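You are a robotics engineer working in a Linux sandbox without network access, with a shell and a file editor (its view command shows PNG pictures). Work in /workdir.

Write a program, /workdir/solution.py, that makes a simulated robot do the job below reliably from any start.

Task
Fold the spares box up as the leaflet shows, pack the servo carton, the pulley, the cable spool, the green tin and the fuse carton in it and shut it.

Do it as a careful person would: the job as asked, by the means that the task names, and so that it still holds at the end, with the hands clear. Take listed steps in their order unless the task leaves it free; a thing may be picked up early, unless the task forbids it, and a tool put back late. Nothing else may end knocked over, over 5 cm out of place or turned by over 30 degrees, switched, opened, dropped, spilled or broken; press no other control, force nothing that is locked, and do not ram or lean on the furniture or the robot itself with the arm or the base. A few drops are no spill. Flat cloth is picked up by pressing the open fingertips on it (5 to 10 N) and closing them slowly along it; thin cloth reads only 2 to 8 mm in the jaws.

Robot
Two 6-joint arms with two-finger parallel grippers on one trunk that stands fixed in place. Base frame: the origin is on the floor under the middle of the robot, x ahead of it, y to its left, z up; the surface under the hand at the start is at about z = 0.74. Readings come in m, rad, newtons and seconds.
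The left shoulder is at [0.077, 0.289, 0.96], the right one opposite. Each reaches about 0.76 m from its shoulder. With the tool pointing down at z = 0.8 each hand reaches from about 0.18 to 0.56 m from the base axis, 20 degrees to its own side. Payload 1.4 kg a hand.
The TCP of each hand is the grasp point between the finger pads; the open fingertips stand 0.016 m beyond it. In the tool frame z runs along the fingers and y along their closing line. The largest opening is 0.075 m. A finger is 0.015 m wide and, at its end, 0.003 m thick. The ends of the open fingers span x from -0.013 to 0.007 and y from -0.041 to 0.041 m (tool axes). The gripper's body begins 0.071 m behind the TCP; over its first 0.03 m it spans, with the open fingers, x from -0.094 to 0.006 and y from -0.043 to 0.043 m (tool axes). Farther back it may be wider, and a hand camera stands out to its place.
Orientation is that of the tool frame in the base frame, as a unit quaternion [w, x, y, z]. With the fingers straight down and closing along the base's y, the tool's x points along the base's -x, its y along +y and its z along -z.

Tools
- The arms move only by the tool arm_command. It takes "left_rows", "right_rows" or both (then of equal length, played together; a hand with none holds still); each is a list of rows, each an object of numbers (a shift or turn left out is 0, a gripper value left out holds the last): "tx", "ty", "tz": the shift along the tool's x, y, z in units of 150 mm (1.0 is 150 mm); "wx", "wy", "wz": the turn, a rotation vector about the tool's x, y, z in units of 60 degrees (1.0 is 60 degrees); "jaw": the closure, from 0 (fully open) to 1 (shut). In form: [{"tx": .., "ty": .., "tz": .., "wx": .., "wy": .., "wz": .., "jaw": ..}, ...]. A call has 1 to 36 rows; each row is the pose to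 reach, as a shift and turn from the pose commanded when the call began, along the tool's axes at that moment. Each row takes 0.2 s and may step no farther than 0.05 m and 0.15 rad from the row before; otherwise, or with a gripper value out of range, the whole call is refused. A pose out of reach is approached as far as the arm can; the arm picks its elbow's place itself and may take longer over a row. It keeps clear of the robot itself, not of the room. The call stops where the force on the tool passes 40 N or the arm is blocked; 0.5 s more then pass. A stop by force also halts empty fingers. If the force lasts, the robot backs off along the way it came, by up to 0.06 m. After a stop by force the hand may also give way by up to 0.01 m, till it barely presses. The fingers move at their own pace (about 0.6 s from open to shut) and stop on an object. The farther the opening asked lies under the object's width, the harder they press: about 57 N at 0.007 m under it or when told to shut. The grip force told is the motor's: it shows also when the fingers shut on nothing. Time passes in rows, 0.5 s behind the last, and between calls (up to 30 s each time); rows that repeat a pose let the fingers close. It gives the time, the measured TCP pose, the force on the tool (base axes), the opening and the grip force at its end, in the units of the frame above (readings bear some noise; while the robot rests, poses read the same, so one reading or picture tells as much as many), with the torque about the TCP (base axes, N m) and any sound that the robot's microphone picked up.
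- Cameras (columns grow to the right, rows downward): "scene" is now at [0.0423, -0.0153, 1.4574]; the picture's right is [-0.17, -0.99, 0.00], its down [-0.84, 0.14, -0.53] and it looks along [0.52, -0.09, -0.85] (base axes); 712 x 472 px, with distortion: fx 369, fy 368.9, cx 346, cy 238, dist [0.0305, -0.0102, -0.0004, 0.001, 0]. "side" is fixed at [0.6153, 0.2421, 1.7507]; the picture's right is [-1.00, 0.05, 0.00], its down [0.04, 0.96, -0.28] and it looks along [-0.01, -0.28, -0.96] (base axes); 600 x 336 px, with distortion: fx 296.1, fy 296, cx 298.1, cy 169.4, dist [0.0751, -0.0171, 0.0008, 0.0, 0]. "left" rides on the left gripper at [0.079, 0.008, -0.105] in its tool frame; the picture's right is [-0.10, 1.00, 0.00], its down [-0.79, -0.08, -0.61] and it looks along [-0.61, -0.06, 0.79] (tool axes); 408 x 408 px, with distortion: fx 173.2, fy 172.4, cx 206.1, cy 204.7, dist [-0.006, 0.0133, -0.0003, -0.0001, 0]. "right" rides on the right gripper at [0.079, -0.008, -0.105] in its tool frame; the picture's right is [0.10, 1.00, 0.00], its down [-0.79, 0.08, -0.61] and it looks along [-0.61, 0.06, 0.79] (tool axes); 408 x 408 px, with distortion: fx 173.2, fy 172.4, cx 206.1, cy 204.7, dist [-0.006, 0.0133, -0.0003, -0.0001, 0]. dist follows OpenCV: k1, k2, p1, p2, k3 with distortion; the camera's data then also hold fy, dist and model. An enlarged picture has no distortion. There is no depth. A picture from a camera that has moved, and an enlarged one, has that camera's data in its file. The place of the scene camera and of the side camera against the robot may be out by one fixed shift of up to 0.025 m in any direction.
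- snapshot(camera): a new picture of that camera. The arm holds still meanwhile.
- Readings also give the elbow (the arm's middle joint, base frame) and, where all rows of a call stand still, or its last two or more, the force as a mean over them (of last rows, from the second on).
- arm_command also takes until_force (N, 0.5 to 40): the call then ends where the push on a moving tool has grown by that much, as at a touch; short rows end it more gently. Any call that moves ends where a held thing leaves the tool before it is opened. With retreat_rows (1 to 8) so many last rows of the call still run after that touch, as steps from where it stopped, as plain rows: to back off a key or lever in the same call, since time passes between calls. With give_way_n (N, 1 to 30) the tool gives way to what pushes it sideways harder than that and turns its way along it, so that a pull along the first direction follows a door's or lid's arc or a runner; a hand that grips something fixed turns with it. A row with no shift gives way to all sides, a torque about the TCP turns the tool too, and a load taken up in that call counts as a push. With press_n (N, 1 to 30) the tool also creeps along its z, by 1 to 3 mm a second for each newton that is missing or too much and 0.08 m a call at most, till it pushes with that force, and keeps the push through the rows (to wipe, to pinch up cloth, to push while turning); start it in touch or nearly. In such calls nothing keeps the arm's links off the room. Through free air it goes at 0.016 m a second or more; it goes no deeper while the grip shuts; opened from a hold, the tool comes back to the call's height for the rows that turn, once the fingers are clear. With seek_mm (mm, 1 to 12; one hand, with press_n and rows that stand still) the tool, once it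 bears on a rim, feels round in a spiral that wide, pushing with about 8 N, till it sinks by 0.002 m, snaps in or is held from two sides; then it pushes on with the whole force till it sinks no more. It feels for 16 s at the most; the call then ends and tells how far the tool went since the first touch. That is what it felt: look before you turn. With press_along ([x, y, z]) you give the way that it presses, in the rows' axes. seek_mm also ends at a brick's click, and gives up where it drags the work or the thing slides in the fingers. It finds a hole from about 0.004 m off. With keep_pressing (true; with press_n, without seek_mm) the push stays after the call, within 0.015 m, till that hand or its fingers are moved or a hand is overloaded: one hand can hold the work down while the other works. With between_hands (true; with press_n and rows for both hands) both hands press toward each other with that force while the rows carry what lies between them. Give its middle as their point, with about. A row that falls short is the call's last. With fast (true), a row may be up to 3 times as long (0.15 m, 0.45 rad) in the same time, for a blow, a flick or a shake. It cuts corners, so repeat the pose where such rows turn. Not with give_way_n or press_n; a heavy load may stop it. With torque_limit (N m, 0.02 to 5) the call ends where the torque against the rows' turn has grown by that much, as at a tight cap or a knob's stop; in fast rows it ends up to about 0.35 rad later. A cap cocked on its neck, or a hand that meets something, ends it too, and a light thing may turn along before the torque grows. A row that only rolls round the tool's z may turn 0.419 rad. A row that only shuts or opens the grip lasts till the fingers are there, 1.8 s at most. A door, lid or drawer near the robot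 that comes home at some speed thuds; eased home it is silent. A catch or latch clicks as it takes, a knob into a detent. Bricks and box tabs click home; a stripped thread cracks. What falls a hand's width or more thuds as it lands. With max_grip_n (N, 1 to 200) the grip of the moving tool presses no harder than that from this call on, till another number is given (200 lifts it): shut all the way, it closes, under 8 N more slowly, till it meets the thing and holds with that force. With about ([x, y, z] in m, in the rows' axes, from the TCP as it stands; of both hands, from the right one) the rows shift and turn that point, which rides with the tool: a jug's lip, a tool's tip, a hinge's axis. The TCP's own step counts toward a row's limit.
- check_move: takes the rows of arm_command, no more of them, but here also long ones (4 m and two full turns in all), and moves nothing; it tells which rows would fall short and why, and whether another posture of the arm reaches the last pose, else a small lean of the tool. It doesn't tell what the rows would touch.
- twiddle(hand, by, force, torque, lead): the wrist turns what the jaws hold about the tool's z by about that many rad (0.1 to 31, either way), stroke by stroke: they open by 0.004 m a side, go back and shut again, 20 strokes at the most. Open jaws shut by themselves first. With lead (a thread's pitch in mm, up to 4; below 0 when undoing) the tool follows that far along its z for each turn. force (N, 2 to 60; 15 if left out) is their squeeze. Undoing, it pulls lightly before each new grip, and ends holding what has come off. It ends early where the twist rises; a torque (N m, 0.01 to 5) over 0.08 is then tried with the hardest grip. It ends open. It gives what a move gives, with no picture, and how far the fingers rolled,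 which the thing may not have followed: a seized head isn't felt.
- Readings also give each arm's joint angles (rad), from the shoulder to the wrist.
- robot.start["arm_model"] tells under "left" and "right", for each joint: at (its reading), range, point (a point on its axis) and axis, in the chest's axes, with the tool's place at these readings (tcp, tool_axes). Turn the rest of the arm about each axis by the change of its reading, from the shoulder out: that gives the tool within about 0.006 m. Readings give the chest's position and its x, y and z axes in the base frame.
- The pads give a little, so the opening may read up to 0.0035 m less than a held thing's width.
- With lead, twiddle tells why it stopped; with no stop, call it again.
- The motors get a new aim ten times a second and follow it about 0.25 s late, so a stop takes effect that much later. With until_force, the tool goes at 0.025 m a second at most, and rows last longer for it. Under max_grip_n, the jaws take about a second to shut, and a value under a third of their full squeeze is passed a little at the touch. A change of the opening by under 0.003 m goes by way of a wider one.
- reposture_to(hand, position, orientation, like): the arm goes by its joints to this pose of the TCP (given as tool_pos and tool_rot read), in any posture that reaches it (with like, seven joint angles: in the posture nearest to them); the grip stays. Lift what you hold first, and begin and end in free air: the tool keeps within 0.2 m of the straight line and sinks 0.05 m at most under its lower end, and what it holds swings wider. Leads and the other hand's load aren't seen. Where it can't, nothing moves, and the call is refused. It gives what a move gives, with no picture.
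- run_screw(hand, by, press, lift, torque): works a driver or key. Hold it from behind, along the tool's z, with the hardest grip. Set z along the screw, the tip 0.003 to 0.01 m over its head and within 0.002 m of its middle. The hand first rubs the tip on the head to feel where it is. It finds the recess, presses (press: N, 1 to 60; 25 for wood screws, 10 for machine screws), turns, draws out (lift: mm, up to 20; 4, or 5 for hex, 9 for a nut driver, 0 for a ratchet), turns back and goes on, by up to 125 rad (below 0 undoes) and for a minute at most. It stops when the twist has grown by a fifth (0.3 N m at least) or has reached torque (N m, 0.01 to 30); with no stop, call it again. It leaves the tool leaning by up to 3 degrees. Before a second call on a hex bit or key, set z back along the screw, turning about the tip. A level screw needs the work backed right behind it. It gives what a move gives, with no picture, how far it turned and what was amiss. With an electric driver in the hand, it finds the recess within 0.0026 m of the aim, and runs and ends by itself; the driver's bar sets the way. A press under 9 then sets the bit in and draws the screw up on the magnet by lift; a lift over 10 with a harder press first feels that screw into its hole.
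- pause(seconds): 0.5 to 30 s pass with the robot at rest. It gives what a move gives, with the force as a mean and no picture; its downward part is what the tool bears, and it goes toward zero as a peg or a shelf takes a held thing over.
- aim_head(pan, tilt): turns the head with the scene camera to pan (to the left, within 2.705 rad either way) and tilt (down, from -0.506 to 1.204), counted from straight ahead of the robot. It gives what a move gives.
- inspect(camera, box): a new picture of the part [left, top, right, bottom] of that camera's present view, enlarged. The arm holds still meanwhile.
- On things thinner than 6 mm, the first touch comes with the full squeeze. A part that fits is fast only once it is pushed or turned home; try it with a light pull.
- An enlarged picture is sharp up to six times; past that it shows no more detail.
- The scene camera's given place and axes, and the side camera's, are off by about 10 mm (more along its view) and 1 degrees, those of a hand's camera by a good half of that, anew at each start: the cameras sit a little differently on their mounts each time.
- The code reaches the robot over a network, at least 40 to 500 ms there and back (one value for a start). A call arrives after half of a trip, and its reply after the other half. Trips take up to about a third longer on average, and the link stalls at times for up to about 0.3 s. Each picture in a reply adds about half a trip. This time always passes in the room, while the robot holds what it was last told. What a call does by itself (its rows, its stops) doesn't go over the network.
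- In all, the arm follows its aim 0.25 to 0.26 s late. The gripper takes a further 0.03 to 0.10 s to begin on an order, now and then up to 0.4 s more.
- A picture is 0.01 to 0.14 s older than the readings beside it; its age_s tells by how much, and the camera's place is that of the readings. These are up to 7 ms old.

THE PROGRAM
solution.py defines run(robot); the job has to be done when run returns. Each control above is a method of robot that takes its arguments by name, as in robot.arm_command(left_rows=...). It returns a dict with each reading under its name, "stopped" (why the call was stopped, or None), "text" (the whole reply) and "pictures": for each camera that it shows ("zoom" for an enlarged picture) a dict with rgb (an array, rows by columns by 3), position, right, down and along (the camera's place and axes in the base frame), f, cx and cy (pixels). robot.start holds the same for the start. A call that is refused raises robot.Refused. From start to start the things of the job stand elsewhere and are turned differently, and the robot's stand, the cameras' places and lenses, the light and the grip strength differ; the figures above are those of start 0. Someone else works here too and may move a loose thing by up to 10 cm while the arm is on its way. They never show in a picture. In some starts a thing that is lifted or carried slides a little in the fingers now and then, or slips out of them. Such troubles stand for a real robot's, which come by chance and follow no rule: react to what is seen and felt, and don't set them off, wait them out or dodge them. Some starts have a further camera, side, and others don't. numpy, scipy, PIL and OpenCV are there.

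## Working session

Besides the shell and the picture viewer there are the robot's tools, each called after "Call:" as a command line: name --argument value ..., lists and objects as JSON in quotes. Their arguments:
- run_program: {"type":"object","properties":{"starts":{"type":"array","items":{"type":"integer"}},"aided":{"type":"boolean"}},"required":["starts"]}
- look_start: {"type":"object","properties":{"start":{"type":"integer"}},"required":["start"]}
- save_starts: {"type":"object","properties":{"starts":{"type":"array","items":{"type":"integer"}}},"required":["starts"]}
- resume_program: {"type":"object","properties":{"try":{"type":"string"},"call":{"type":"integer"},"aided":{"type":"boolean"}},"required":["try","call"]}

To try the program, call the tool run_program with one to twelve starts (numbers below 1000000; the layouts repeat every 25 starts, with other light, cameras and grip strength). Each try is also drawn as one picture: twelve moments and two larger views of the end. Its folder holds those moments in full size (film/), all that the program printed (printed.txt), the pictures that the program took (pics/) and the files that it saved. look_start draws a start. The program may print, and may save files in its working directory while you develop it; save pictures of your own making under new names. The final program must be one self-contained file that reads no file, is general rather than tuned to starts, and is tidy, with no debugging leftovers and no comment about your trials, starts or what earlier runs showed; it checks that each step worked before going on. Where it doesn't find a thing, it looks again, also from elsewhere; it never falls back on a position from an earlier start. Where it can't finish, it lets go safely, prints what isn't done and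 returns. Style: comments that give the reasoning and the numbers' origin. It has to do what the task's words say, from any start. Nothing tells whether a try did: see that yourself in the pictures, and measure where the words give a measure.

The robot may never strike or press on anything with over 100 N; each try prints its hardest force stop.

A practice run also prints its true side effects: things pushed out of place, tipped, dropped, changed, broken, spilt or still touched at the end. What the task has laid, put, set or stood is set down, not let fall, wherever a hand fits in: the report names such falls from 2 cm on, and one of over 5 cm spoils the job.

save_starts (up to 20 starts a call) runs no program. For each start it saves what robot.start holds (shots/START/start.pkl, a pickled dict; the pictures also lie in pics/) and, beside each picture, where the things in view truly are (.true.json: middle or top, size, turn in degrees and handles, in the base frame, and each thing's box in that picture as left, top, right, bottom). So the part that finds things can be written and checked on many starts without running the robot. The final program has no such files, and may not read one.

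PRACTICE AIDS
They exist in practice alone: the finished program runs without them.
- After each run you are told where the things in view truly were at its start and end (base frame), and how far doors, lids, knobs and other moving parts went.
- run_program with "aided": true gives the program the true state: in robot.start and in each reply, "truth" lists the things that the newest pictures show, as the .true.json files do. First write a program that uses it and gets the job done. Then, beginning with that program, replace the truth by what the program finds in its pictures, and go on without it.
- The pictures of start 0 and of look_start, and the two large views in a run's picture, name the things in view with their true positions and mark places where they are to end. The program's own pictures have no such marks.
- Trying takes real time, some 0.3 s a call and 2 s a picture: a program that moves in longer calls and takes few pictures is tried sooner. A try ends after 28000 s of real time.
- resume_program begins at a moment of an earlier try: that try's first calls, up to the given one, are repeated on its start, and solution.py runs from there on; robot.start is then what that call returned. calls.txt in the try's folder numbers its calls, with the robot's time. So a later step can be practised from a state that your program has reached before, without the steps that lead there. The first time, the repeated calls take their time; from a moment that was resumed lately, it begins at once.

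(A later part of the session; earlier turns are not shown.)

Call:
run_program --starts '[0,3,5,7,9,12,13,20,22]' --aided true

```text
start 0: the program ran to its end; ended at 2335 s after 775 calls; force stops 0; side effects: none; picture: runs/070_start0/film.png
truly, at the start (base frame, m): spares box middle [0.393, -0.165, 0.741], turned -156.0 degrees; servo carton middle [0.75, -0.021, 0.757], turned 177.0 degrees; spares box inside top [0.394, -0.167, 0.743], turned -156.0 degrees; pulley middle [0.65, -0.01, 0.756], turned 177.0 degrees; cable spool middle [0.758, 0.079, 0.756], turned 177.0 degrees; green tin middle [0.658, 0.11, 0.756], turned 177.0 degrees; fuse carton middle [0.754, 0.172, 0.755], turned 177.0 degrees; spares box front wall middle [0.353, -0.074, 0.741], turned to -0.0 degrees (shut 90.0, open 0.0); spares box wall top middle [0.342, -0.05, 0.741], turned to -0.0 degrees (shut 90.0, open 0.0); spares box right front ear middle [0.229, -0.126, 0.741], turned to -0.0 degrees (shut 90.0, open 0.0); spares box inner wall middle [0.332, -0.027, 0.741], turned to 0.0 degrees (shut 90.0, open 0.0); spares box right side middle [0.27, -0.219, 0.741], turned to 0.0 degrees (shut 90.0, open 0.0); spares box back wall middle [0.433, -0.256, 0.741], turned to -0.0 degrees (shut 90.0, open 0.0); spares box right back ear middle [0.31, -0.309, 0.741], turned to 0.0 degrees (shut 90.0, open 0.0); spares box left front ear middle [0.474, -0.018, 0.741], turned to -0.0 degrees (shut 90.0, open 0.0); spares box left side middle [0.516, -0.111, 0.741], turned to 0.0 degrees (shut 90.0, open 0.0)
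truly, at the end (base frame, m): spares box middle [0.319, -0.061, 0.741], turned 180.0 degrees; servo carton middle [0.277, -0.093, 0.756], turned 44.0 degrees; spares box inside top [0.319, -0.063, 0.743], turned 180.0 degrees; pulley middle [0.357, -0.096, 0.755], turned 135.0 degrees; cable spool middle [0.253, -0.031, 0.755], turned 20.0 degrees; green tin middle [0.322, -0.029, 0.755], turned 111.0 degrees; fuse carton middle [0.382, -0.034, 0.754], turned -135.0 degrees; spares box wall top middle [0.319, 0.012, 0.787], turned to 83.9 degrees (shut 90.0, open 0.0); spares box lid middle [0.319, -0.068, 0.783], turned to 95.2 degrees (shut 90.0, open 0.0); spares box inner wall middle [0.319, 0.009, 0.765], turned to 95.1 degrees (shut 90.0, open 0.0); spares box right front ear middle [0.236, 0.013, 0.764], turned to 89.6 degrees (shut 90.0, open 0.0); spares box front wall middle [0.319, 0.016, 0.764], turned to 89.4 degrees (shut 90.0, open 0.0); spares box lid flap middle [0.319, 0.004, 0.762], turned to 84.4 degrees (shut 90.0, open 0.0); spares box right lid wing middle [0.213, -0.066, 0.766], turned to 94.2 degrees (shut 90.0, open 0.0); spares box right side middle [0.208, -0.061, 0.764], turned to 89.7 degrees (shut 90.0, open 0.0); spares box right back ear middle [0.233, -0.134, 0.764], turned to 89.5 degrees (shut 90.0, open 0.0)
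truly, parts that move: spares box front wall turns from 90 (shut) to 0 (open) degrees: -0 at the start, -0.1 to 93.8 on the way, 89.4 at the end; spares box wall top turns from 90 (shut) to 0 (open) degrees: -0 at the start, -0 to 97.7 on the way, 83.9 at the end; spares box right front ear turns from 90 (shut) to 0 (open) degrees: -0 at the start, -2.1 to 136.8 on the way, 89.6 at the end; spares box inner wall turns from 90 (shut) to 0 (open) degrees: 0 at the start, -0.9 to 109.6 on the way, 95.1 at the end; spares box right side turns from 90 (shut) to 0 (open) degrees: 0 at the start, 0 to 135.4 on the way, 89.7 at the end; spares box back wall turns from 90 (shut) to 0 (open) degrees: -0 at the start, -0.4 to 90.6 on the way, 87.4 at the end; spares box right back ear turns from 90 (shut) to 0 (open) degrees: 0 at the start, -2 to 155.2 on the way, 89.5 at the end; spares box left front ear turns from 90 (shut) to 0 (open) degrees: -0 at the start, -5.1 to 145.3 on the way, 89.6 at the end

start 3: the program ran to its end; ended at 2741 s after 900 calls; force stops 2, the hardest at 40 N; side effects: none; picture: runs/070_start3/film.png
truly, at the start (base frame, m): spares box middle [0.294, -0.179, 0.741], turned -133.0 degrees; servo carton middle [0.72, 0.009, 0.757], turned -129.0 degrees; spares box inside top [0.295, -0.181, 0.743], turned -133.0 degrees; pulley middle [0.653, -0.065, 0.756], turned -129.0 degrees; cable spool middle [0.644, 0.074, 0.756], turned -129.0 degrees; green tin middle [0.56, 0.011, 0.756], turned -129.0 degrees; fuse carton middle [0.566, 0.125, 0.755], turned -129.0 degrees; spares box back wall middle [0.366, -0.248, 0.741], turned to -0.0 degrees (shut 90.0, open 0.0); spares box right back ear middle [0.274,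 -0.344, 0.741], turned to 0.0 degrees (shut 90.0, open 0.0); spares box right side middle [0.202, -0.277, 0.741], turned to 0.0 degrees (shut 90.0, open 0.0); spares box lid middle [0.434, -0.312, 0.741], turned to 0.0 degrees (shut 90.0, open 0.0); spares box left back ear middle [0.458, -0.15, 0.741], turned to 0.0 degrees (shut 90.0, open 0.0); spares box left side middle [0.387, -0.082, 0.741], turned to 0.0 degrees (shut 90.0, open 0.0); spares box front wall middle [0.222, -0.111, 0.741], turned to -0.0 degrees (shut 90.0, open 0.0); spares box wall top middle [0.203, -0.093, 0.741], turned to -0.0 degrees (shut 90.0, open 0.0); spares box right lid wing middle [0.351, -0.404, 0.741], turned to 0.0 degrees (shut 90.0, open 0.0)
truly, at the end (base frame, m): spares box middle [0.349, -0.291, 0.741], turned 179.0 degrees; servo carton middle [0.309, -0.327, 0.756], turned 74.0 degrees; spares box inside top [0.349, -0.293, 0.743], turned 179.0 degrees; pulley middle [0.385, -0.325, 0.755], turned 21.0 degrees; cable spool middle [0.283, -0.263, 0.755], turned -121.0 degrees; green tin middle [0.349, -0.263, 0.755], turned 136.0 degrees; fuse carton middle [0.41, -0.267, 0.754], turned -136.0 degrees; spares box wall top middle [0.351, -0.217, 0.787], turned to 84.9 degrees (shut 90.0, open 0.0); spares box lid middle [0.349, -0.298, 0.783], turned to 95.2 degrees (shut 90.0, open 0.0); spares box inner wall middle [0.351, -0.221, 0.765], turned to 94.1 degrees (shut 90.0, open 0.0); spares box front wall middle [0.351, -0.214, 0.764], turned to 89.4 degrees (shut 90.0, open 0.0); spares box right front ear middle [0.268, -0.216, 0.764], turned to 89.6 degrees (shut 90.0, open 0.0); spares box lid flap middle [0.35, -0.226, 0.762], turned to 84.4 degrees (shut 90.0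, open 0.0); spares box right lid wing middle [0.245, -0.294, 0.766], turned to 100.6 degrees (shut 90.0, open 0.0); spares box right side middle [0.237, -0.288, 0.764], turned to 89.9 degrees (shut 90.0, open 0.0); spares box right back ear middle [0.261, -0.362, 0.764], turned to 89.4 degrees (shut 90.0, open 0.0)
truly, parts that move: spares box back wall turns from 90 (shut) to 0 (open) degrees: -0 at the start, -0.3 to 90.7 on the way, 87.4 at the end; spares box right back ear turns from 90 (shut) to 0 (open) degrees: 0 at the start, -9.5 to 163 on the way, 89.4 at the end; spares box right side turns from 90 (shut) to 0 (open) degrees: 0 at the start, -0.2 to 139 on the way, 89.9 at the end; spares box lid turns from 90 (shut) to 0 (open) degrees: 0 at the start, -2 to 95.2 on the way, 95.2 at the end; spares box left back ear turns from 90 (shut) to 0 (open) degrees: 0 at the start, -8.4 to 160.6 on the way, 89.4 at the end; spares box left side turns from 90 (shut) to 0 (open) degrees: 0 at the start, 0 to 138.5 on the way, 89.8 at the end; spares box front wall turns from 90 (shut) to 0 (open) degrees: -0 at the start, -0.1 to 91.9 on the way, 89.4 at the end; spares box wall top turns from 90 (shut) to 0 (open) degrees: -0 at the start, -0 to 97.5 on the way, 84.9 at the end

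start 5: the program ran to its end; ended at 1730 s after 621 calls; force stops 0; side effects: none; picture: runs/070_start5/film.png
truly, at the start (base frame, m): spares box middle [0.416, -0.196, 0.741], turned -57.0 degrees; servo carton middle [0.474, 0.145, 0.757], turned 107.0 degrees; spares box inside top [0.418, -0.195, 0.743], turned -57.0 degrees; pulley middle [0.449, 0.242, 0.756], turned 107.0 degrees; cable spool middle [0.57, 0.173, 0.756], turned 107.0 degrees; green tin middle [0.564, 0.278, 0.756], turned 107.0 degrees; fuse carton middle [0.656, 0.21, 0.755], turned 107.0 degrees; spares box left front ear middle [0.258, -0.139, 0.741], turned to -0.0 degrees (shut 90.0, open 0.0); spares box left side middle [0.343, -0.083, 0.741], turned to 0.0 degrees (shut 90.0, open 0.0); spares box left back ear middle [0.425, -0.03, 0.741], turned to 0.0 degrees (shut 90.0, open 0.0); spares box front wall middle [0.333, -0.25, 0.741], turned to -0.0 degrees (shut 90.0, open 0.0); spares box wall top middle [0.311, -0.264, 0.741], turned to -0.0 degrees (shut 90.0, open 0.0); spares tray middle [0.55, 0.219, 0.746], turned 107.0 degrees; spares box inner wall middle [0.29, -0.278, 0.741], turned to -0.0 degrees (shut 90.0, open 0.0); spares box back wall middle [0.499, -0.141, 0.741], turned to -0.0 degrees (shut 90.0, open 0.0); spares box left lid wing middle [0.512, 0.015, 0.741], turned to 0.0 degrees (shut 90.0, open 0.0)
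truly, at the end (base frame, m): spares box middle [0.391, -0.042, 0.741], turned -174.0 degrees; servo carton middle [0.359, -0.078, 0.756], turned -159.0 degrees; spares box inside top [0.391, -0.043, 0.743], turned -174.0 degrees; pulley middle [0.43, -0.073, 0.755], turned 106.0 degrees; cable spool middle [0.325, -0.022, 0.755], turned 172.0 degrees; green tin middle [0.389, -0.015, 0.755], turned 108.0 degrees; fuse carton middle [0.452, -0.005, 0.754], turned 128.0 degrees; spares box right lid wing middle [0.286, -0.058, 0.768], turned to 93.9 degrees (shut 90.0, open 0.0); spares box right side middle [0.279, -0.054, 0.764], turned to 89.3 degrees (shut 90.0, open 0.0); spares box right front ear middle [0.3, 0.022, 0.764], turned to 89.6 degrees (shut 90.0, open 0.0); spares box lid middle [0.391, -0.049, 0.785], turned to 93.9 degrees (shut 90.0, open 0.0); spares box wall top middle [0.383, 0.031, 0.787], turned to 80.2 degrees (shut 90.0, open 0.0); spares box right back ear middle [0.313, -0.124, 0.764], turned to 89.5 degrees (shut 90.0, open 0.0); spares box lid flap middle [0.383, 0.023, 0.765], turned to 85.8 degrees (shut 90.0, open 0.0); spares box inner wall middle [0.383, 0.028, 0.766], turned to 98.7 degrees (shut 90.0, open 0.0); spares box front wall middle [0.382, 0.035, 0.764], turned to 89.4 degrees (shut 90.0, open 0.0)
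truly, parts that move: spares box left front ear turns from 90 (shut) to 0 (open) degrees: -0 at the start, -0.2 to 142.7 on the way, 89.6 at the end; spares box left side turns from 90 (shut) to 0 (open) degrees: 0 at the start, 0 to 134.2 on the way, 91.7 at the end; spares box left back ear turns from 90 (shut) to 0 (open) degrees: 0 at the start, -0.2 to 153.5 on the way, 89.5 at the end; spares box front wall turns from 90 (shut) to 0 (open) degrees: -0 at the start, -0.1 to 93 on the way, 89.4 at the end; spares box wall top turns from 90 (shut) to 0 (open) degrees: -0 at the start, -0 to 97.6 on the way, 80.2 at the end; spares box inner wall turns from 90 (shut) to 0 (open) degrees: -0 at the start, -0.9 to 109.6 on the way, 98.7 at the end; spares box back wall turns from 90 (shut) to 0 (open) degrees: -0 at the start, -0.1 to 90.6 on the way, 87.3 at the end; spares box left lid wing turns from 90 (shut) to 0 (open) degrees: 0 at the start, 0 to 162.3 on the way, 96.4 at the end

start 7: the program ran to its end; ended at 1765 s after 671 calls; force stops 1, the hardest at 40 N; side effects: none; picture: runs/070_start7/film.png
truly, at the start (base frame, m): spares box middle [0.327, -0.118, 0.741], turned -152.0 degrees; servo carton middle [0.69, 0.172, 0.757], turned -39.0 degrees; spares box inside top [0.328, -0.119, 0.743], turned -152.0 degrees; pulley middle [0.764, 0.105, 0.756], turned -39.0 degrees; cable spool middle [0.625, 0.096, 0.756], turned -39.0 degrees; green tin middle [0.688, 0.012, 0.756], turned -39.0 degrees; fuse carton middle [0.574, 0.018, 0.755], turned -39.0 degrees; spares box inner wall middle [0.257, 0.015, 0.741], turned to -0.0 degrees (shut 90.0, open 0.0); spares box left front ear middle [0.398, 0.035, 0.741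], turned to -0.0 degrees (shut 90.0, open 0.0); spares box wall top middle [0.269, -0.007, 0.741], turned to -0.0 degrees (shut 90.0, open 0.0); spares box front wall middle [0.281, -0.03, 0.741], turned to -0.0 degrees (shut 90.0, open 0.0); spares box right front ear middle [0.161, -0.09, 0.741], turned to -0.0 degrees (shut 90.0, open 0.0); spares box right side middle [0.209, -0.18, 0.741], turned to 0.0 degrees (shut 90.0, open 0.0); spares box left side middle [0.446, -0.055, 0.741], turned to 0.0 degrees (shut 90.0, open 0.0); spares box back wall middle [0.374, -0.206, 0.741], turned to -0.0 degrees (shut 90.0, open 0.0); spares box right back ear middle [0.255, -0.268, 0.741], turned to 0.0 degrees (shut 90.0, open 0.0)
truly, at the end (base frame, m): spares box middle [0.356, -0.18, 0.741], turned 180.0 degrees; servo carton middle [0.319, -0.21, 0.756], turned 180.0 degrees; spares box inside top [0.356, -0.182, 0.743], turned 180.0 degrees; pulley middle [0.387, -0.198, 0.755], turned -93.0 degrees; cable spool middle [0.289, -0.148, 0.755], turned 59.0 degrees; green tin middle [0.359, -0.162, 0.755], turned -114.0 degrees; fuse carton middle [0.425, -0.149, 0.754], turned -45.0 degrees; spares box right front ear middle [0.274, -0.106, 0.764], turned to 89.6 degrees (shut 90.0, open 0.0); spares box wall top middle [0.357, -0.106, 0.787], turned to 82.0 degrees (shut 90.0, open 0.0); spares box right lid wing middle [0.251, -0.185, 0.766], turned to 94.6 degrees (shut 90.0, open 0.0); spares box right side middle [0.245, -0.18, 0.764], turned to 90.4 degrees (shut 90.0, open 0.0); spares box lid middle [0.356, -0.187, 0.783], turned to 95.2 degrees (shut 90.0, open 0.0); spares box inner wall middle [0.357, -0.11, 0.765], turned to 97.0 degrees (shut 90.0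, open 0.0); spares box front wall middle [0.357, -0.103, 0.764], turned to 89.4 degrees (shut 90.0, open 0.0); spares box lid flap middle [0.357, -0.115, 0.762], turned to 84.4 degrees (shut 90.0, open 0.0); spares box right back ear middle [0.27, -0.253, 0.764], turned to 89.4 degrees (shut 90.0, open 0.0)
truly, parts that move: spares box inner wall turns from 90 (shut) to 0 (open) degrees: -0 at the start, -0.9 to 105.2 on the way, 97 at the end; spares box left front ear turns from 90 (shut) to 0 (open) degrees: -0 at the start, -0.5 to 141.6 on the way, 89.6 at the end; spares box wall top turns from 90 (shut) to 0 (open) degrees: -0 at the start, -0 to 93.3 on the way, 82 at the end; spares box front wall turns from 90 (shut) to 0 (open) degrees: -0 at the start, -0.1 to 92.5 on the way, 89.4 at the end; spares box right front ear turns from 90 (shut) to 0 (open) degrees: -0 at the start, -0.1 to 134.5 on the way, 89.6 at the end; spares box right side turns from 90 (shut) to 0 (open) degrees: 0 at the start, 0 to 131.3 on the way, 90.4 at the end; spares box left side turns from 90 (shut) to 0 (open) degrees: 0 at the start, -0.1 to 134.4 on the way, 89.7 at the end; spares box back wall turns from 90 (shut) to 0 (open) degrees: -0 at the start, -0.3 to 90.6 on the way, 87.4 at the end

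start 9: the program ran to its end; ended at 217 s after 86 calls; force stops 0; side effects: spares box right side is still touched; picture: runs/070_start9/film.png
truly, at the start (base frame, m): spares box middle [0.461, -0.186, 0.741], turned -117.0 degrees; servo carton middle [0.34, 0.213, 0.757], turned 73.0 degrees; spares box inside top [0.462, -0.187, 0.743], turned -117.0 degrees; pulley middle [0.374, 0.306, 0.756], turned 73.0 degrees; cable spool middle [0.434, 0.181, 0.756], turned 73.0 degrees; green tin middle [0.489, 0.27, 0.756], turned 73.0 degrees; fuse carton middle [0.526, 0.162, 0.755], turned 73.0 degrees; spares box inner wall middle [0.326, -0.119, 0.741], turned to 0.0 degrees (shut 90.0, open 0.0); spares tray middle [0.445, 0.23, 0.746], turned 73.0 degrees; spares box wall top middle [0.349, -0.13, 0.741], turned to -0.0 degrees (shut 90.0, open 0.0); spares box front wall middle [0.372, -0.141, 0.741], turned to -0.0 degrees (shut 90.0, open 0.0); spares box left front ear middle [0.429, -0.02, 0.741], turned to -0.0 degrees (shut 90.0, open 0.0); spares box right front ear middle [0.31, -0.26, 0.741], turned to -0.0 degrees (shut 90.0, open 0.0); spares box left side middle [0.521, -0.066, 0.741], turned to 0.0 degrees (shut 90.0, open 0.0); spares box right side middle [0.401, -0.306, 0.741], turned to 0.0 degrees (shut 90.0, open 0.0); spares box back wall middle [0.549, -0.23, 0.741], turned to -0.0 degrees (shut 90.0, open 0.0)
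truly, at the end (base frame, m): spares box middle [0.43, -0.27, 0.743], turned -2.0 degrees; servo carton middle [0.34, 0.213, 0.757], turned 73.0 degrees; spares box inside top [0.43, -0.269, 0.744], turned -2.0 degrees; pulley middle [0.374, 0.306, 0.756], turned 73.0 degrees; cable spool middle [0.434, 0.181, 0.756], turned 73.0 degrees; green tin middle [0.489, 0.27, 0.756], turned 73.0 degrees; fuse carton middle [0.526, 0.162, 0.755], turned 73.0 degrees; spares box right side middle [0.542, -0.273, 0.766], turned to 89.8 degrees (shut 90.0, open 0.0); spares box right back ear middle [0.544, -0.175, 0.765], turned to -0.6 degrees (shut 90.0, open 0.0); spares box right front ear middle [0.539, -0.375, 0.766], turned to -0.5 degrees (shut 90.0, open 0.0); spares box back wall middle [0.433, -0.171, 0.742], turned to -0.1 degrees (shut 90.0, open 0.0); spares box front wall middle [0.427, -0.369, 0.743], turned to 0.1 degrees (shut 90.0, open 0.0); spares box right lid wing middle [0.559, -0.078, 0.743], turned to 0.1 degrees (shut 90.0, open 0.0); spares box wall top middle [0.427, -0.395, 0.743], turned to -0.0 degrees (shut 90.0, open 0.0); spares box lid middle [0.435, -0.077, 0.742], turned to 0.2 degrees (shut 90.0, open 0.0); spares box inner wall middle [0.426, -0.421, 0.743], turned to -0.0 degrees (shut 90.0, open 0.0)
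truly, parts that move: spares box inner wall turns from 90 (shut) to 0 (open) degrees: 0 at the start, 0 to 0 on the way, -0 at the end; spares box wall top turns from 90 (shut) to 0 (open) degrees: -0 at the start, -0 to -0 on the way, -0 at the end; spares box front wall turns from 90 (shut) to 0 (open) degrees: -0 at the start, -0 to 0.1 on the way, 0.1 at the end; spares box left front ear turns from 90 (shut) to 0 (open) degrees: -0 at the start, -0 to -0 on the way, -0 at the end; spares box right front ear turns from 90 (shut) to 0 (open) degrees: -0 at the start, -5.7 to -0 on the way, -0.5 at the end; spares box left side turns from 90 (shut) to 0 (open) degrees: 0 at the start, 0 to 0 on the way, 0 at the end; spares box right side turns from 90 (shut) to 0 (open) degrees: 0 at the start, 0 to 137.2 on the way, 89.8 at the end; spares box back wall turns from 90 (shut) to 0 (open) degrees: -0 at the start, -0.1 to 0.1 on the way, -0.1 at the end

start 12: the program ran to its end; ended at 1989 s after 747 calls; force stops 2, the hardest at 40 N; side effects: none; picture: runs/070_start12/film.png
truly, at the start (base frame, m): spares box middle [0.428, -0.21, 0.741], turned -105.0 degrees; servo carton middle [0.54, 0.164, 0.757], turned -146.0 degrees; spares box inside top [0.429, -0.211, 0.743], turned -105.0 degrees; pulley middle [0.455, 0.113, 0.756], turned -146.0 degrees; cable spool middle [0.486, 0.248, 0.756], turned -146.0 degrees; green tin middle [0.387, 0.212, 0.756], turned -146.0 degrees; fuse carton middle [0.426, 0.32, 0.755], turned -146.0 degrees; spares tray middle [0.447, 0.216, 0.746], turned -146.0 degrees; spares box wall top middle [0.307, -0.178, 0.741], turned to -0.0 degrees (shut 90.0, open 0.0); spares box inner wall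 middle [0.282, -0.172, 0.741], turned to 0.0 degrees (shut 90.0, open 0.0); spares box left front ear middle [0.364, -0.055, 0.741], turned to -0.0 degrees (shut 90.0, open 0.0); spares box front wall middle [0.332, -0.185, 0.741], turned to -0.0 degrees (shut 90.0, open 0.0); spares box left side middle [0.462, -0.081, 0.741], turned to 0.0 degrees (shut 90.0, open 0.0); spares box right front ear middle [0.295, -0.314, 0.741], turned to -0.0 degrees (shut 90.0, open 0.0); spares box left back ear middle [0.558, -0.106, 0.741], turned to 0.0 degrees (shut 90.0, open 0.0); spares box back wall middle [0.524, -0.236, 0.741], turned to -0.0 degrees (shut 90.0, open 0.0)
truly, at the end (base frame, m): spares box middle [0.4, -0.057, 0.741], turned 162.0 degrees; servo carton middle [0.353, -0.079, 0.756], turned 178.0 degrees; spares box inside top [0.399, -0.058, 0.743], turned 162.0 degrees; pulley middle [0.426, -0.1, 0.755], turned -71.0 degrees; cable spool middle [0.348, -0.009, 0.755], turned -164.0 degrees; green tin middle [0.41, -0.03, 0.755], turned -5.0 degrees; fuse carton middle [0.469, -0.051, 0.754], turned 117.0 degrees; spares box right front ear middle [0.343, 0.039, 0.764], turned to 89.6 degrees (shut 90.0, open 0.0); spares box right lid wing middle [0.298, -0.029, 0.766], turned to 95.5 degrees (shut 90.0, open 0.0); spares box right side middle [0.293, -0.022, 0.764], turned to 90.1 degrees (shut 90.0, open 0.0); spares box wall top middle [0.422, 0.014, 0.787], turned to 87.5 degrees (shut 90.0, open 0.0); spares box lid middle [0.397, -0.063, 0.783], turned to 95.1 degrees (shut 90.0, open 0.0); spares box inner wall middle [0.421, 0.01, 0.765], turned to 91.6 degrees (shut 90.0, open 0.0); spares box front wall middle [0.423, 0.017, 0.764], turned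 to 89.4 degrees (shut 90.0, open 0.0); spares box lid flap middle [0.42, 0.006, 0.762], turned to 84.5 degrees (shut 90.0, open 0.0); spares box right back ear middle [0.295, -0.1, 0.764], turned to 89.4 degrees (shut 90.0, open 0.0)
truly, parts that move: spares box wall top turns from 90 (shut) to 0 (open) degrees: -0 at the start, -0.1 to 98.3 on the way, 87.5 at the end; spares box inner wall turns from 90 (shut) to 0 (open) degrees: 0 at the start, -2.6 to 103.3 on the way, 91.6 at the end; spares box left front ear turns from 90 (shut) to 0 (open) degrees: -0 at the start, -9.7 to 141 on the way, 89.6 at the end; spares box front wall turns from 90 (shut) to 0 (open) degrees: -0 at the start, -2.8 to 93.7 on the way, 89.4 at the end; spares box left side turns from 90 (shut) to 0 (open) degrees: 0 at the start, -0.1 to 139.1 on the way, 89.8 at the end; spares box right front ear turns from 90 (shut) to 0 (open) degrees: -0 at the start, -0.9 to 140.7 on the way, 89.6 at the end; spares box left back ear turns from 90 (shut) to 0 (open) degrees: 0 at the start, -9.7 to 154.8 on the way, 89.4 at the end; spares box back wall turns from 90 (shut) to 0 (open) degrees: -0 at the start, -0.4 to 90.6 on the way, 87.4 at the end

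start 13: the program ran to its end; ended at 2120 s after 737 calls; force stops 2, the hardest at 40 N; side effects: none; picture: runs/070_start13/film.png
truly, at the start (base frame, m): spares box middle [0.272, -0.216, 0.741], turned -134.0 degrees; servo carton middle [0.666, 0.081, 0.757], turned -114.0 degrees; spares box inside top [0.273, -0.217, 0.743], turned -134.0 degrees; pulley middle [0.62, -0.009, 0.756], turned -114.0 degrees; cable spool middle [0.575, 0.123, 0.756], turned -114.0 degrees; green tin middle [0.511, 0.04, 0.756], turned -114.0 degrees; fuse carton middle [0.486, 0.152, 0.755], turned -114.0 degrees; spares box left side middle [0.365, -0.119, 0.741], turned to 0.0 degrees (shut 90.0, open 0.0); spares box left back ear middle [0.436, -0.188, 0.741], turned to 0.0 degrees (shut 90.0, open 0.0); spares box back wall middle [0.344, -0.285, 0.741], turned to -0.0 degrees (shut 90.0, open 0.0); spares box left front ear middle [0.292, -0.049, 0.741], turned to -0.0 degrees (shut 90.0, open 0.0); spares box front wall middle [0.201, -0.147, 0.741], turned to -0.0 degrees (shut 90.0, open 0.0); spares box left lid wing middle [0.499, -0.263, 0.741], turned to 0.0 degrees (shut 90.0, open 0.0); spares box wall top middle [0.182, -0.129, 0.741], turned to -0.0 degrees (shut 90.0, open 0.0); spares box lid middle [0.411, -0.35, 0.741], turned to 0.0 degrees (shut 90.0, open 0.0); spares box inner wall middle [0.164, -0.112, 0.741], turned to 0.0 degrees (shut 90.0, open 0.0)
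truly, at the end (base frame, m): spares box middle [0.356, -0.31, 0.741], turned -23.0 degrees; servo carton middle [0.405, -0.292, 0.756], turned -128.0 degrees; spares box inside top [0.356, -0.308, 0.743], turned -23.0 degrees; pulley middle [0.335, -0.265, 0.755], turned 88.0 degrees; cable spool middle [0.405, -0.367, 0.755], turned -166.0 degrees; green tin middle [0.344, -0.338, 0.755], turned 13.0 degrees; fuse carton middle [0.29, -0.31, 0.754], turned -67.0 degrees; spares box wall top middle [0.328, -0.378, 0.787], turned to 80.2 degrees (shut 90.0, open 0.0); spares box lid middle [0.359, -0.304, 0.784], turned to 94.7 degrees (shut 90.0, open 0.0); spares box inner wall middle [0.329, -0.374, 0.766], turned to 98.8 degrees (shut 90.0, open 0.0); spares box lid flap middle [0.331, -0.37, 0.763], turned to 85.0 degrees (shut 90.0, open 0.0); spares box left front ear middle [0.251, -0.346, 0.764], turned to 89.6 degrees (shut 90.0, open 0.0); spares box front wall middle [0.326, -0.381, 0.764], turned to 89.4 degrees (shut 90.0, open 0.0); spares box left lid wing middle [0.26, -0.265, 0.767], turned to 95.9 degrees (shut 90.0, open 0.0); spares box left side middle [0.253, -0.267, 0.764], turned to 89.8 degrees (shut 90.0, open 0.0); spares box left back ear middle [0.305, -0.209, 0.764], turned to 89.4 degrees (shut 90.0, open 0.0)
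truly, parts that move: spares box left side turns from 90 (shut) to 0 (open) degrees: 0 at the start, 0 to 137.6 on the way, 89.8 at the end; spares box left back ear turns from 90 (shut) to 0 (open) degrees: 0 at the start, -6.5 to 155.4 on the way, 89.4 at the end; spares box back wall turns from 90 (shut) to 0 (open) degrees: -0 at the start, -0.8 to 90.6 on the way, 87.4 at the end; spares box left front ear turns from 90 (shut) to 0 (open) degrees: -0 at the start, -6.5 to 135.6 on the way, 89.6 at the end; spares box front wall turns from 90 (shut) to 0 (open) degrees: -0 at the start, -0.2 to 92 on the way, 89.4 at the end; spares box left lid wing turns from 90 (shut) to 0 (open) degrees: 0 at the start, 0 to 160.9 on the way, 95.9 at the end; spares box wall top turns from 90 (shut) to 0 (open) degrees: -0 at the start, -0 to 96.6 on the way, 80.2 at the end; spares box lid turns from 90 (shut) to 0 (open) degrees: 0 at the start, -0.7 to 94.7 on the way, 94.7 at the end

start 20: the program ran to its end; ended at 1944 s after 717 calls; force stops 5, the hardest at 43 N; side effects: none; picture: runs/070_start20/film.png
truly, at the start (base frame, m): spares box middle [0.328, -0.139, 0.741], turned -125.0 degrees; servo carton middle [0.602, -0.025, 0.757], turned 127.0 degrees; spares box inside top [0.329, -0.14, 0.743], turned -125.0 degrees; pulley middle [0.546, 0.058, 0.756], turned 127.0 degrees; cable spool middle [0.683, 0.033, 0.756], turned 127.0 degrees; green tin middle [0.643, 0.13, 0.756], turned 127.0 degrees; fuse carton middle [0.752, 0.096, 0.755], turned 127.0 degrees; spares box front wall middle [0.247, -0.081, 0.741], turned to -0.0 degrees (shut 90.0, open 0.0); spares box wall top middle [0.226, -0.066, 0.741], turned to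 -0.0 degrees (shut 90.0, open 0.0); spares box left front ear middle [0.323, 0.029, 0.741], turned to -0.0 degrees (shut 90.0, open 0.0); spares box inner wall middle [0.205, -0.051, 0.741], turned to 0.0 degrees (shut 90.0, open 0.0); spares box back wall middle [0.408, -0.196, 0.741], turned to -0.0 degrees (shut 90.0, open 0.0); spares box left side middle [0.406, -0.03, 0.741], turned to 0.0 degrees (shut 90.0, open 0.0); spares box right side middle [0.25, -0.248, 0.741], turned to 0.0 degrees (shut 90.0, open 0.0); spares box right front ear middle [0.167, -0.189, 0.741], turned to -0.0 degrees (shut 90.0, open 0.0); spares box left back ear middle [0.486, -0.087, 0.741], turned to 0.0 degrees (shut 90.0, open 0.0)
truly, at the end (base frame, m): spares box middle [0.348, -0.158, 0.741], turned 175.0 degrees; servo carton middle [0.308, -0.185, 0.756], turned 175.0 degrees; spares box inside top [0.348, -0.159, 0.743], turned 175.0 degrees; pulley middle [0.382, -0.192, 0.755], turned 115.0 degrees; cable spool middle [0.288, -0.121, 0.755], turned -136.0 degrees; green tin middle [0.356, -0.129, 0.755], turned 108.0 degrees; fuse carton middle [0.415, -0.134, 0.754], turned 100.0 degrees; spares box right lid wing middle [0.243, -0.153, 0.768], turned to 96.8 degrees (shut 90.0, open 0.0); spares box right side middle [0.237, -0.148, 0.764], turned to 89.5 degrees (shut 90.0, open 0.0); spares box right front ear middle [0.272, -0.077, 0.764], turned to 89.6 degrees (shut 90.0, open 0.0); spares box lid middle [0.348, -0.165, 0.785], turned to 93.4 degrees (shut 90.0, open 0.0); spares box wall top middle [0.355, -0.085, 0.787], turned to 79.6 degrees (shut 90.0, open 0.0); spares box right back ear middle [0.256, -0.223, 0.764], turned to 90.7 degrees (shut 90.0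, open 0.0); spares box lid flap middle [0.354, -0.093, 0.766], turned to 86.3 degrees (shut 90.0, open 0.0); spares box inner wall middle [0.354, -0.088, 0.766], turned to 99.3 degrees (shut 90.0, open 0.0); spares box front wall middle [0.355, -0.081, 0.764], turned to 89.5 degrees (shut 90.0, open 0.0)
truly, parts that move: spares box front wall turns from 90 (shut) to 0 (open) degrees: -0 at the start, -3 to 91.9 on the way, 89.5 at the end; spares box wall top turns from 90 (shut) to 0 (open) degrees: -0 at the start, -0 to 97.7 on the way, 79.6 at the end; spares box left front ear turns from 90 (shut) to 0 (open) degrees: -0 at the start, -5 to 140.9 on the way, 89.6 at the end; spares box inner wall turns from 90 (shut) to 0 (open) degrees: 0 at the start, -1.5 to 109.7 on the way, 99.3 at the end; spares box back wall turns from 90 (shut) to 0 (open) degrees: -0 at the start, -0.3 to 90.6 on the way, 87.4 at the end; spares box left side turns from 90 (shut) to 0 (open) degrees: 0 at the start, 0 to 136.8 on the way, 89.7 at the end; spares box right side turns from 90 (shut) to 0 (open) degrees: 0 at the start, 0 to 139.3 on the way, 89.5 at the end; spares box right front ear turns from 90 (shut) to 0 (open) degrees: -0 at the start, -10.1 to 137.4 on the way, 89.6 at the end

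start 22: the program ran to its end; ended at 1650 s after 596 calls; force stops 1, the hardest at 40 N; side effects: none; picture: runs/070_start22/film.png
truly, at the start (base frame, m): spares box middle [0.397, -0.171, 0.741], turned -51.0 degrees; servo carton middle [0.365, 0.161, 0.757], turned 109.0 degrees; spares box inside top [0.398, -0.17, 0.743], turned -51.0 degrees; pulley middle [0.338, 0.257, 0.756], turned 109.0 degrees; cable spool middle [0.46, 0.191, 0.756], turned 109.0 degrees; green tin middle [0.451, 0.296, 0.756], turned 109.0 degrees; fuse carton middle [0.545, 0.231, 0.755], turned 109.0 degrees; spares box left side middle [0.313, -0.066, 0.741], turned to 0.0 degrees (shut 90.0, open 0.0); spares box left back ear middle [0.39, -0.005, 0.741], turned to 0.0 degrees (shut 90.0, open 0.0); spares box left front ear middle [0.233, -0.13, 0.741], turned to -0.0 degrees (shut 90.0, open 0.0); spares box back wall middle [0.474, -0.109, 0.741], turned to -0.0 degrees (shut 90.0, open 0.0); spares box front wall middle [0.319, -0.233, 0.741], turned to -0.0 degrees (shut 90.0, open 0.0); spares box wall top middle [0.299, -0.249, 0.741], turned to -0.0 degrees (shut 90.0, open 0.0); spares box inner wall middle [0.279, -0.265, 0.741], turned to 0.0 degrees (shut 90.0, open 0.0); spares box left lid wing middle [0.472, 0.049, 0.741], turned to 0.0 degrees (shut 90.0, open 0.0); spares tray middle [0.44, 0.237, 0.746], turned 109.0 degrees
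truly, at the end (base frame, m): spares box middle [0.375, -0.021, 0.741], turned -179.0 degrees; servo carton middle [0.341, -0.056, 0.756], turned -179.0 degrees; spares box inside top [0.375, -0.022, 0.743], turned -179.0 degrees; pulley middle [0.413, -0.055, 0.755], turned 119.0 degrees; cable spool middle [0.311, 0.002, 0.755], turned 34.0 degrees; green tin middle [0.377, 0.005, 0.755], turned 65.0 degrees; fuse carton middle [0.437, 0.005, 0.754], turned 45.0 degrees; spares box wall top middle [0.373, 0.053, 0.787], turned to 82.2 degrees (shut 90.0, open 0.0); spares box lid middle [0.375, -0.028, 0.783], turned to 95.2 degrees (shut 90.0, open 0.0); spares box inner wall middle [0.373, 0.049, 0.765], turned to 96.8 degrees (shut 90.0, open 0.0); spares box front wall middle [0.373, 0.056, 0.764], turned to 89.4 degrees (shut 90.0, open 0.0); spares box lid flap middle [0.374, 0.044, 0.762], turned to 84.4 degrees (shut 90.0, open 0.0); spares box right front ear middle [0.29, 0.051, 0.764], turned to 89.6 degrees (shut 90.0, open 0.0); spares box right lid wing middle [0.27, -0.028, 0.766], turned to 94.6 degrees (shut 90.0, open 0.0); spares box right side middle [0.264, -0.023, 0.764], turned to 89.7 degrees (shut 90.0, open 0.0); spares box back wall middle [0.377, -0.098, 0.764], turned to 87.4 degrees (shut 90.0, open 0.0)
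truly, parts that move: spares box left side turns from 90 (shut) to 0 (open) degrees: 0 at the start, 0 to 135.9 on the way, 90.5 at the end; spares box left back ear turns from 90 (shut) to 0 (open) degrees: 0 at the start, -3.1 to 151.8 on the way, 89.4 at the end; spares box left front ear turns from 90 (shut) to 0 (open) degrees: -0 at the start, -3.1 to 140.8 on the way, 89.6 at the end; spares box back wall turns from 90 (shut) to 0 (open) degrees: -0 at the start, -0.2 to 90.6 on the way, 87.4 at the end; spares box front wall turns from 90 (shut) to 0 (open) degrees: -0 at the start, -0.1 to 92.6 on the way, 89.4 at the end; spares box wall top turns from 90 (shut) to 0 (open) degrees: -0 at the start, -0 to 97.7 on the way, 82.2 at the end; spares box inner wall turns from 90 (shut) to 0 (open) degrees: 0 at the start, -1 to 109.1 on the way, 96.8 at the end; spares box left lid wing turns from 90 (shut) to 0 (open) degrees: 0 at the start, 0 to 162.9 on the way, 97.3 at the end
```

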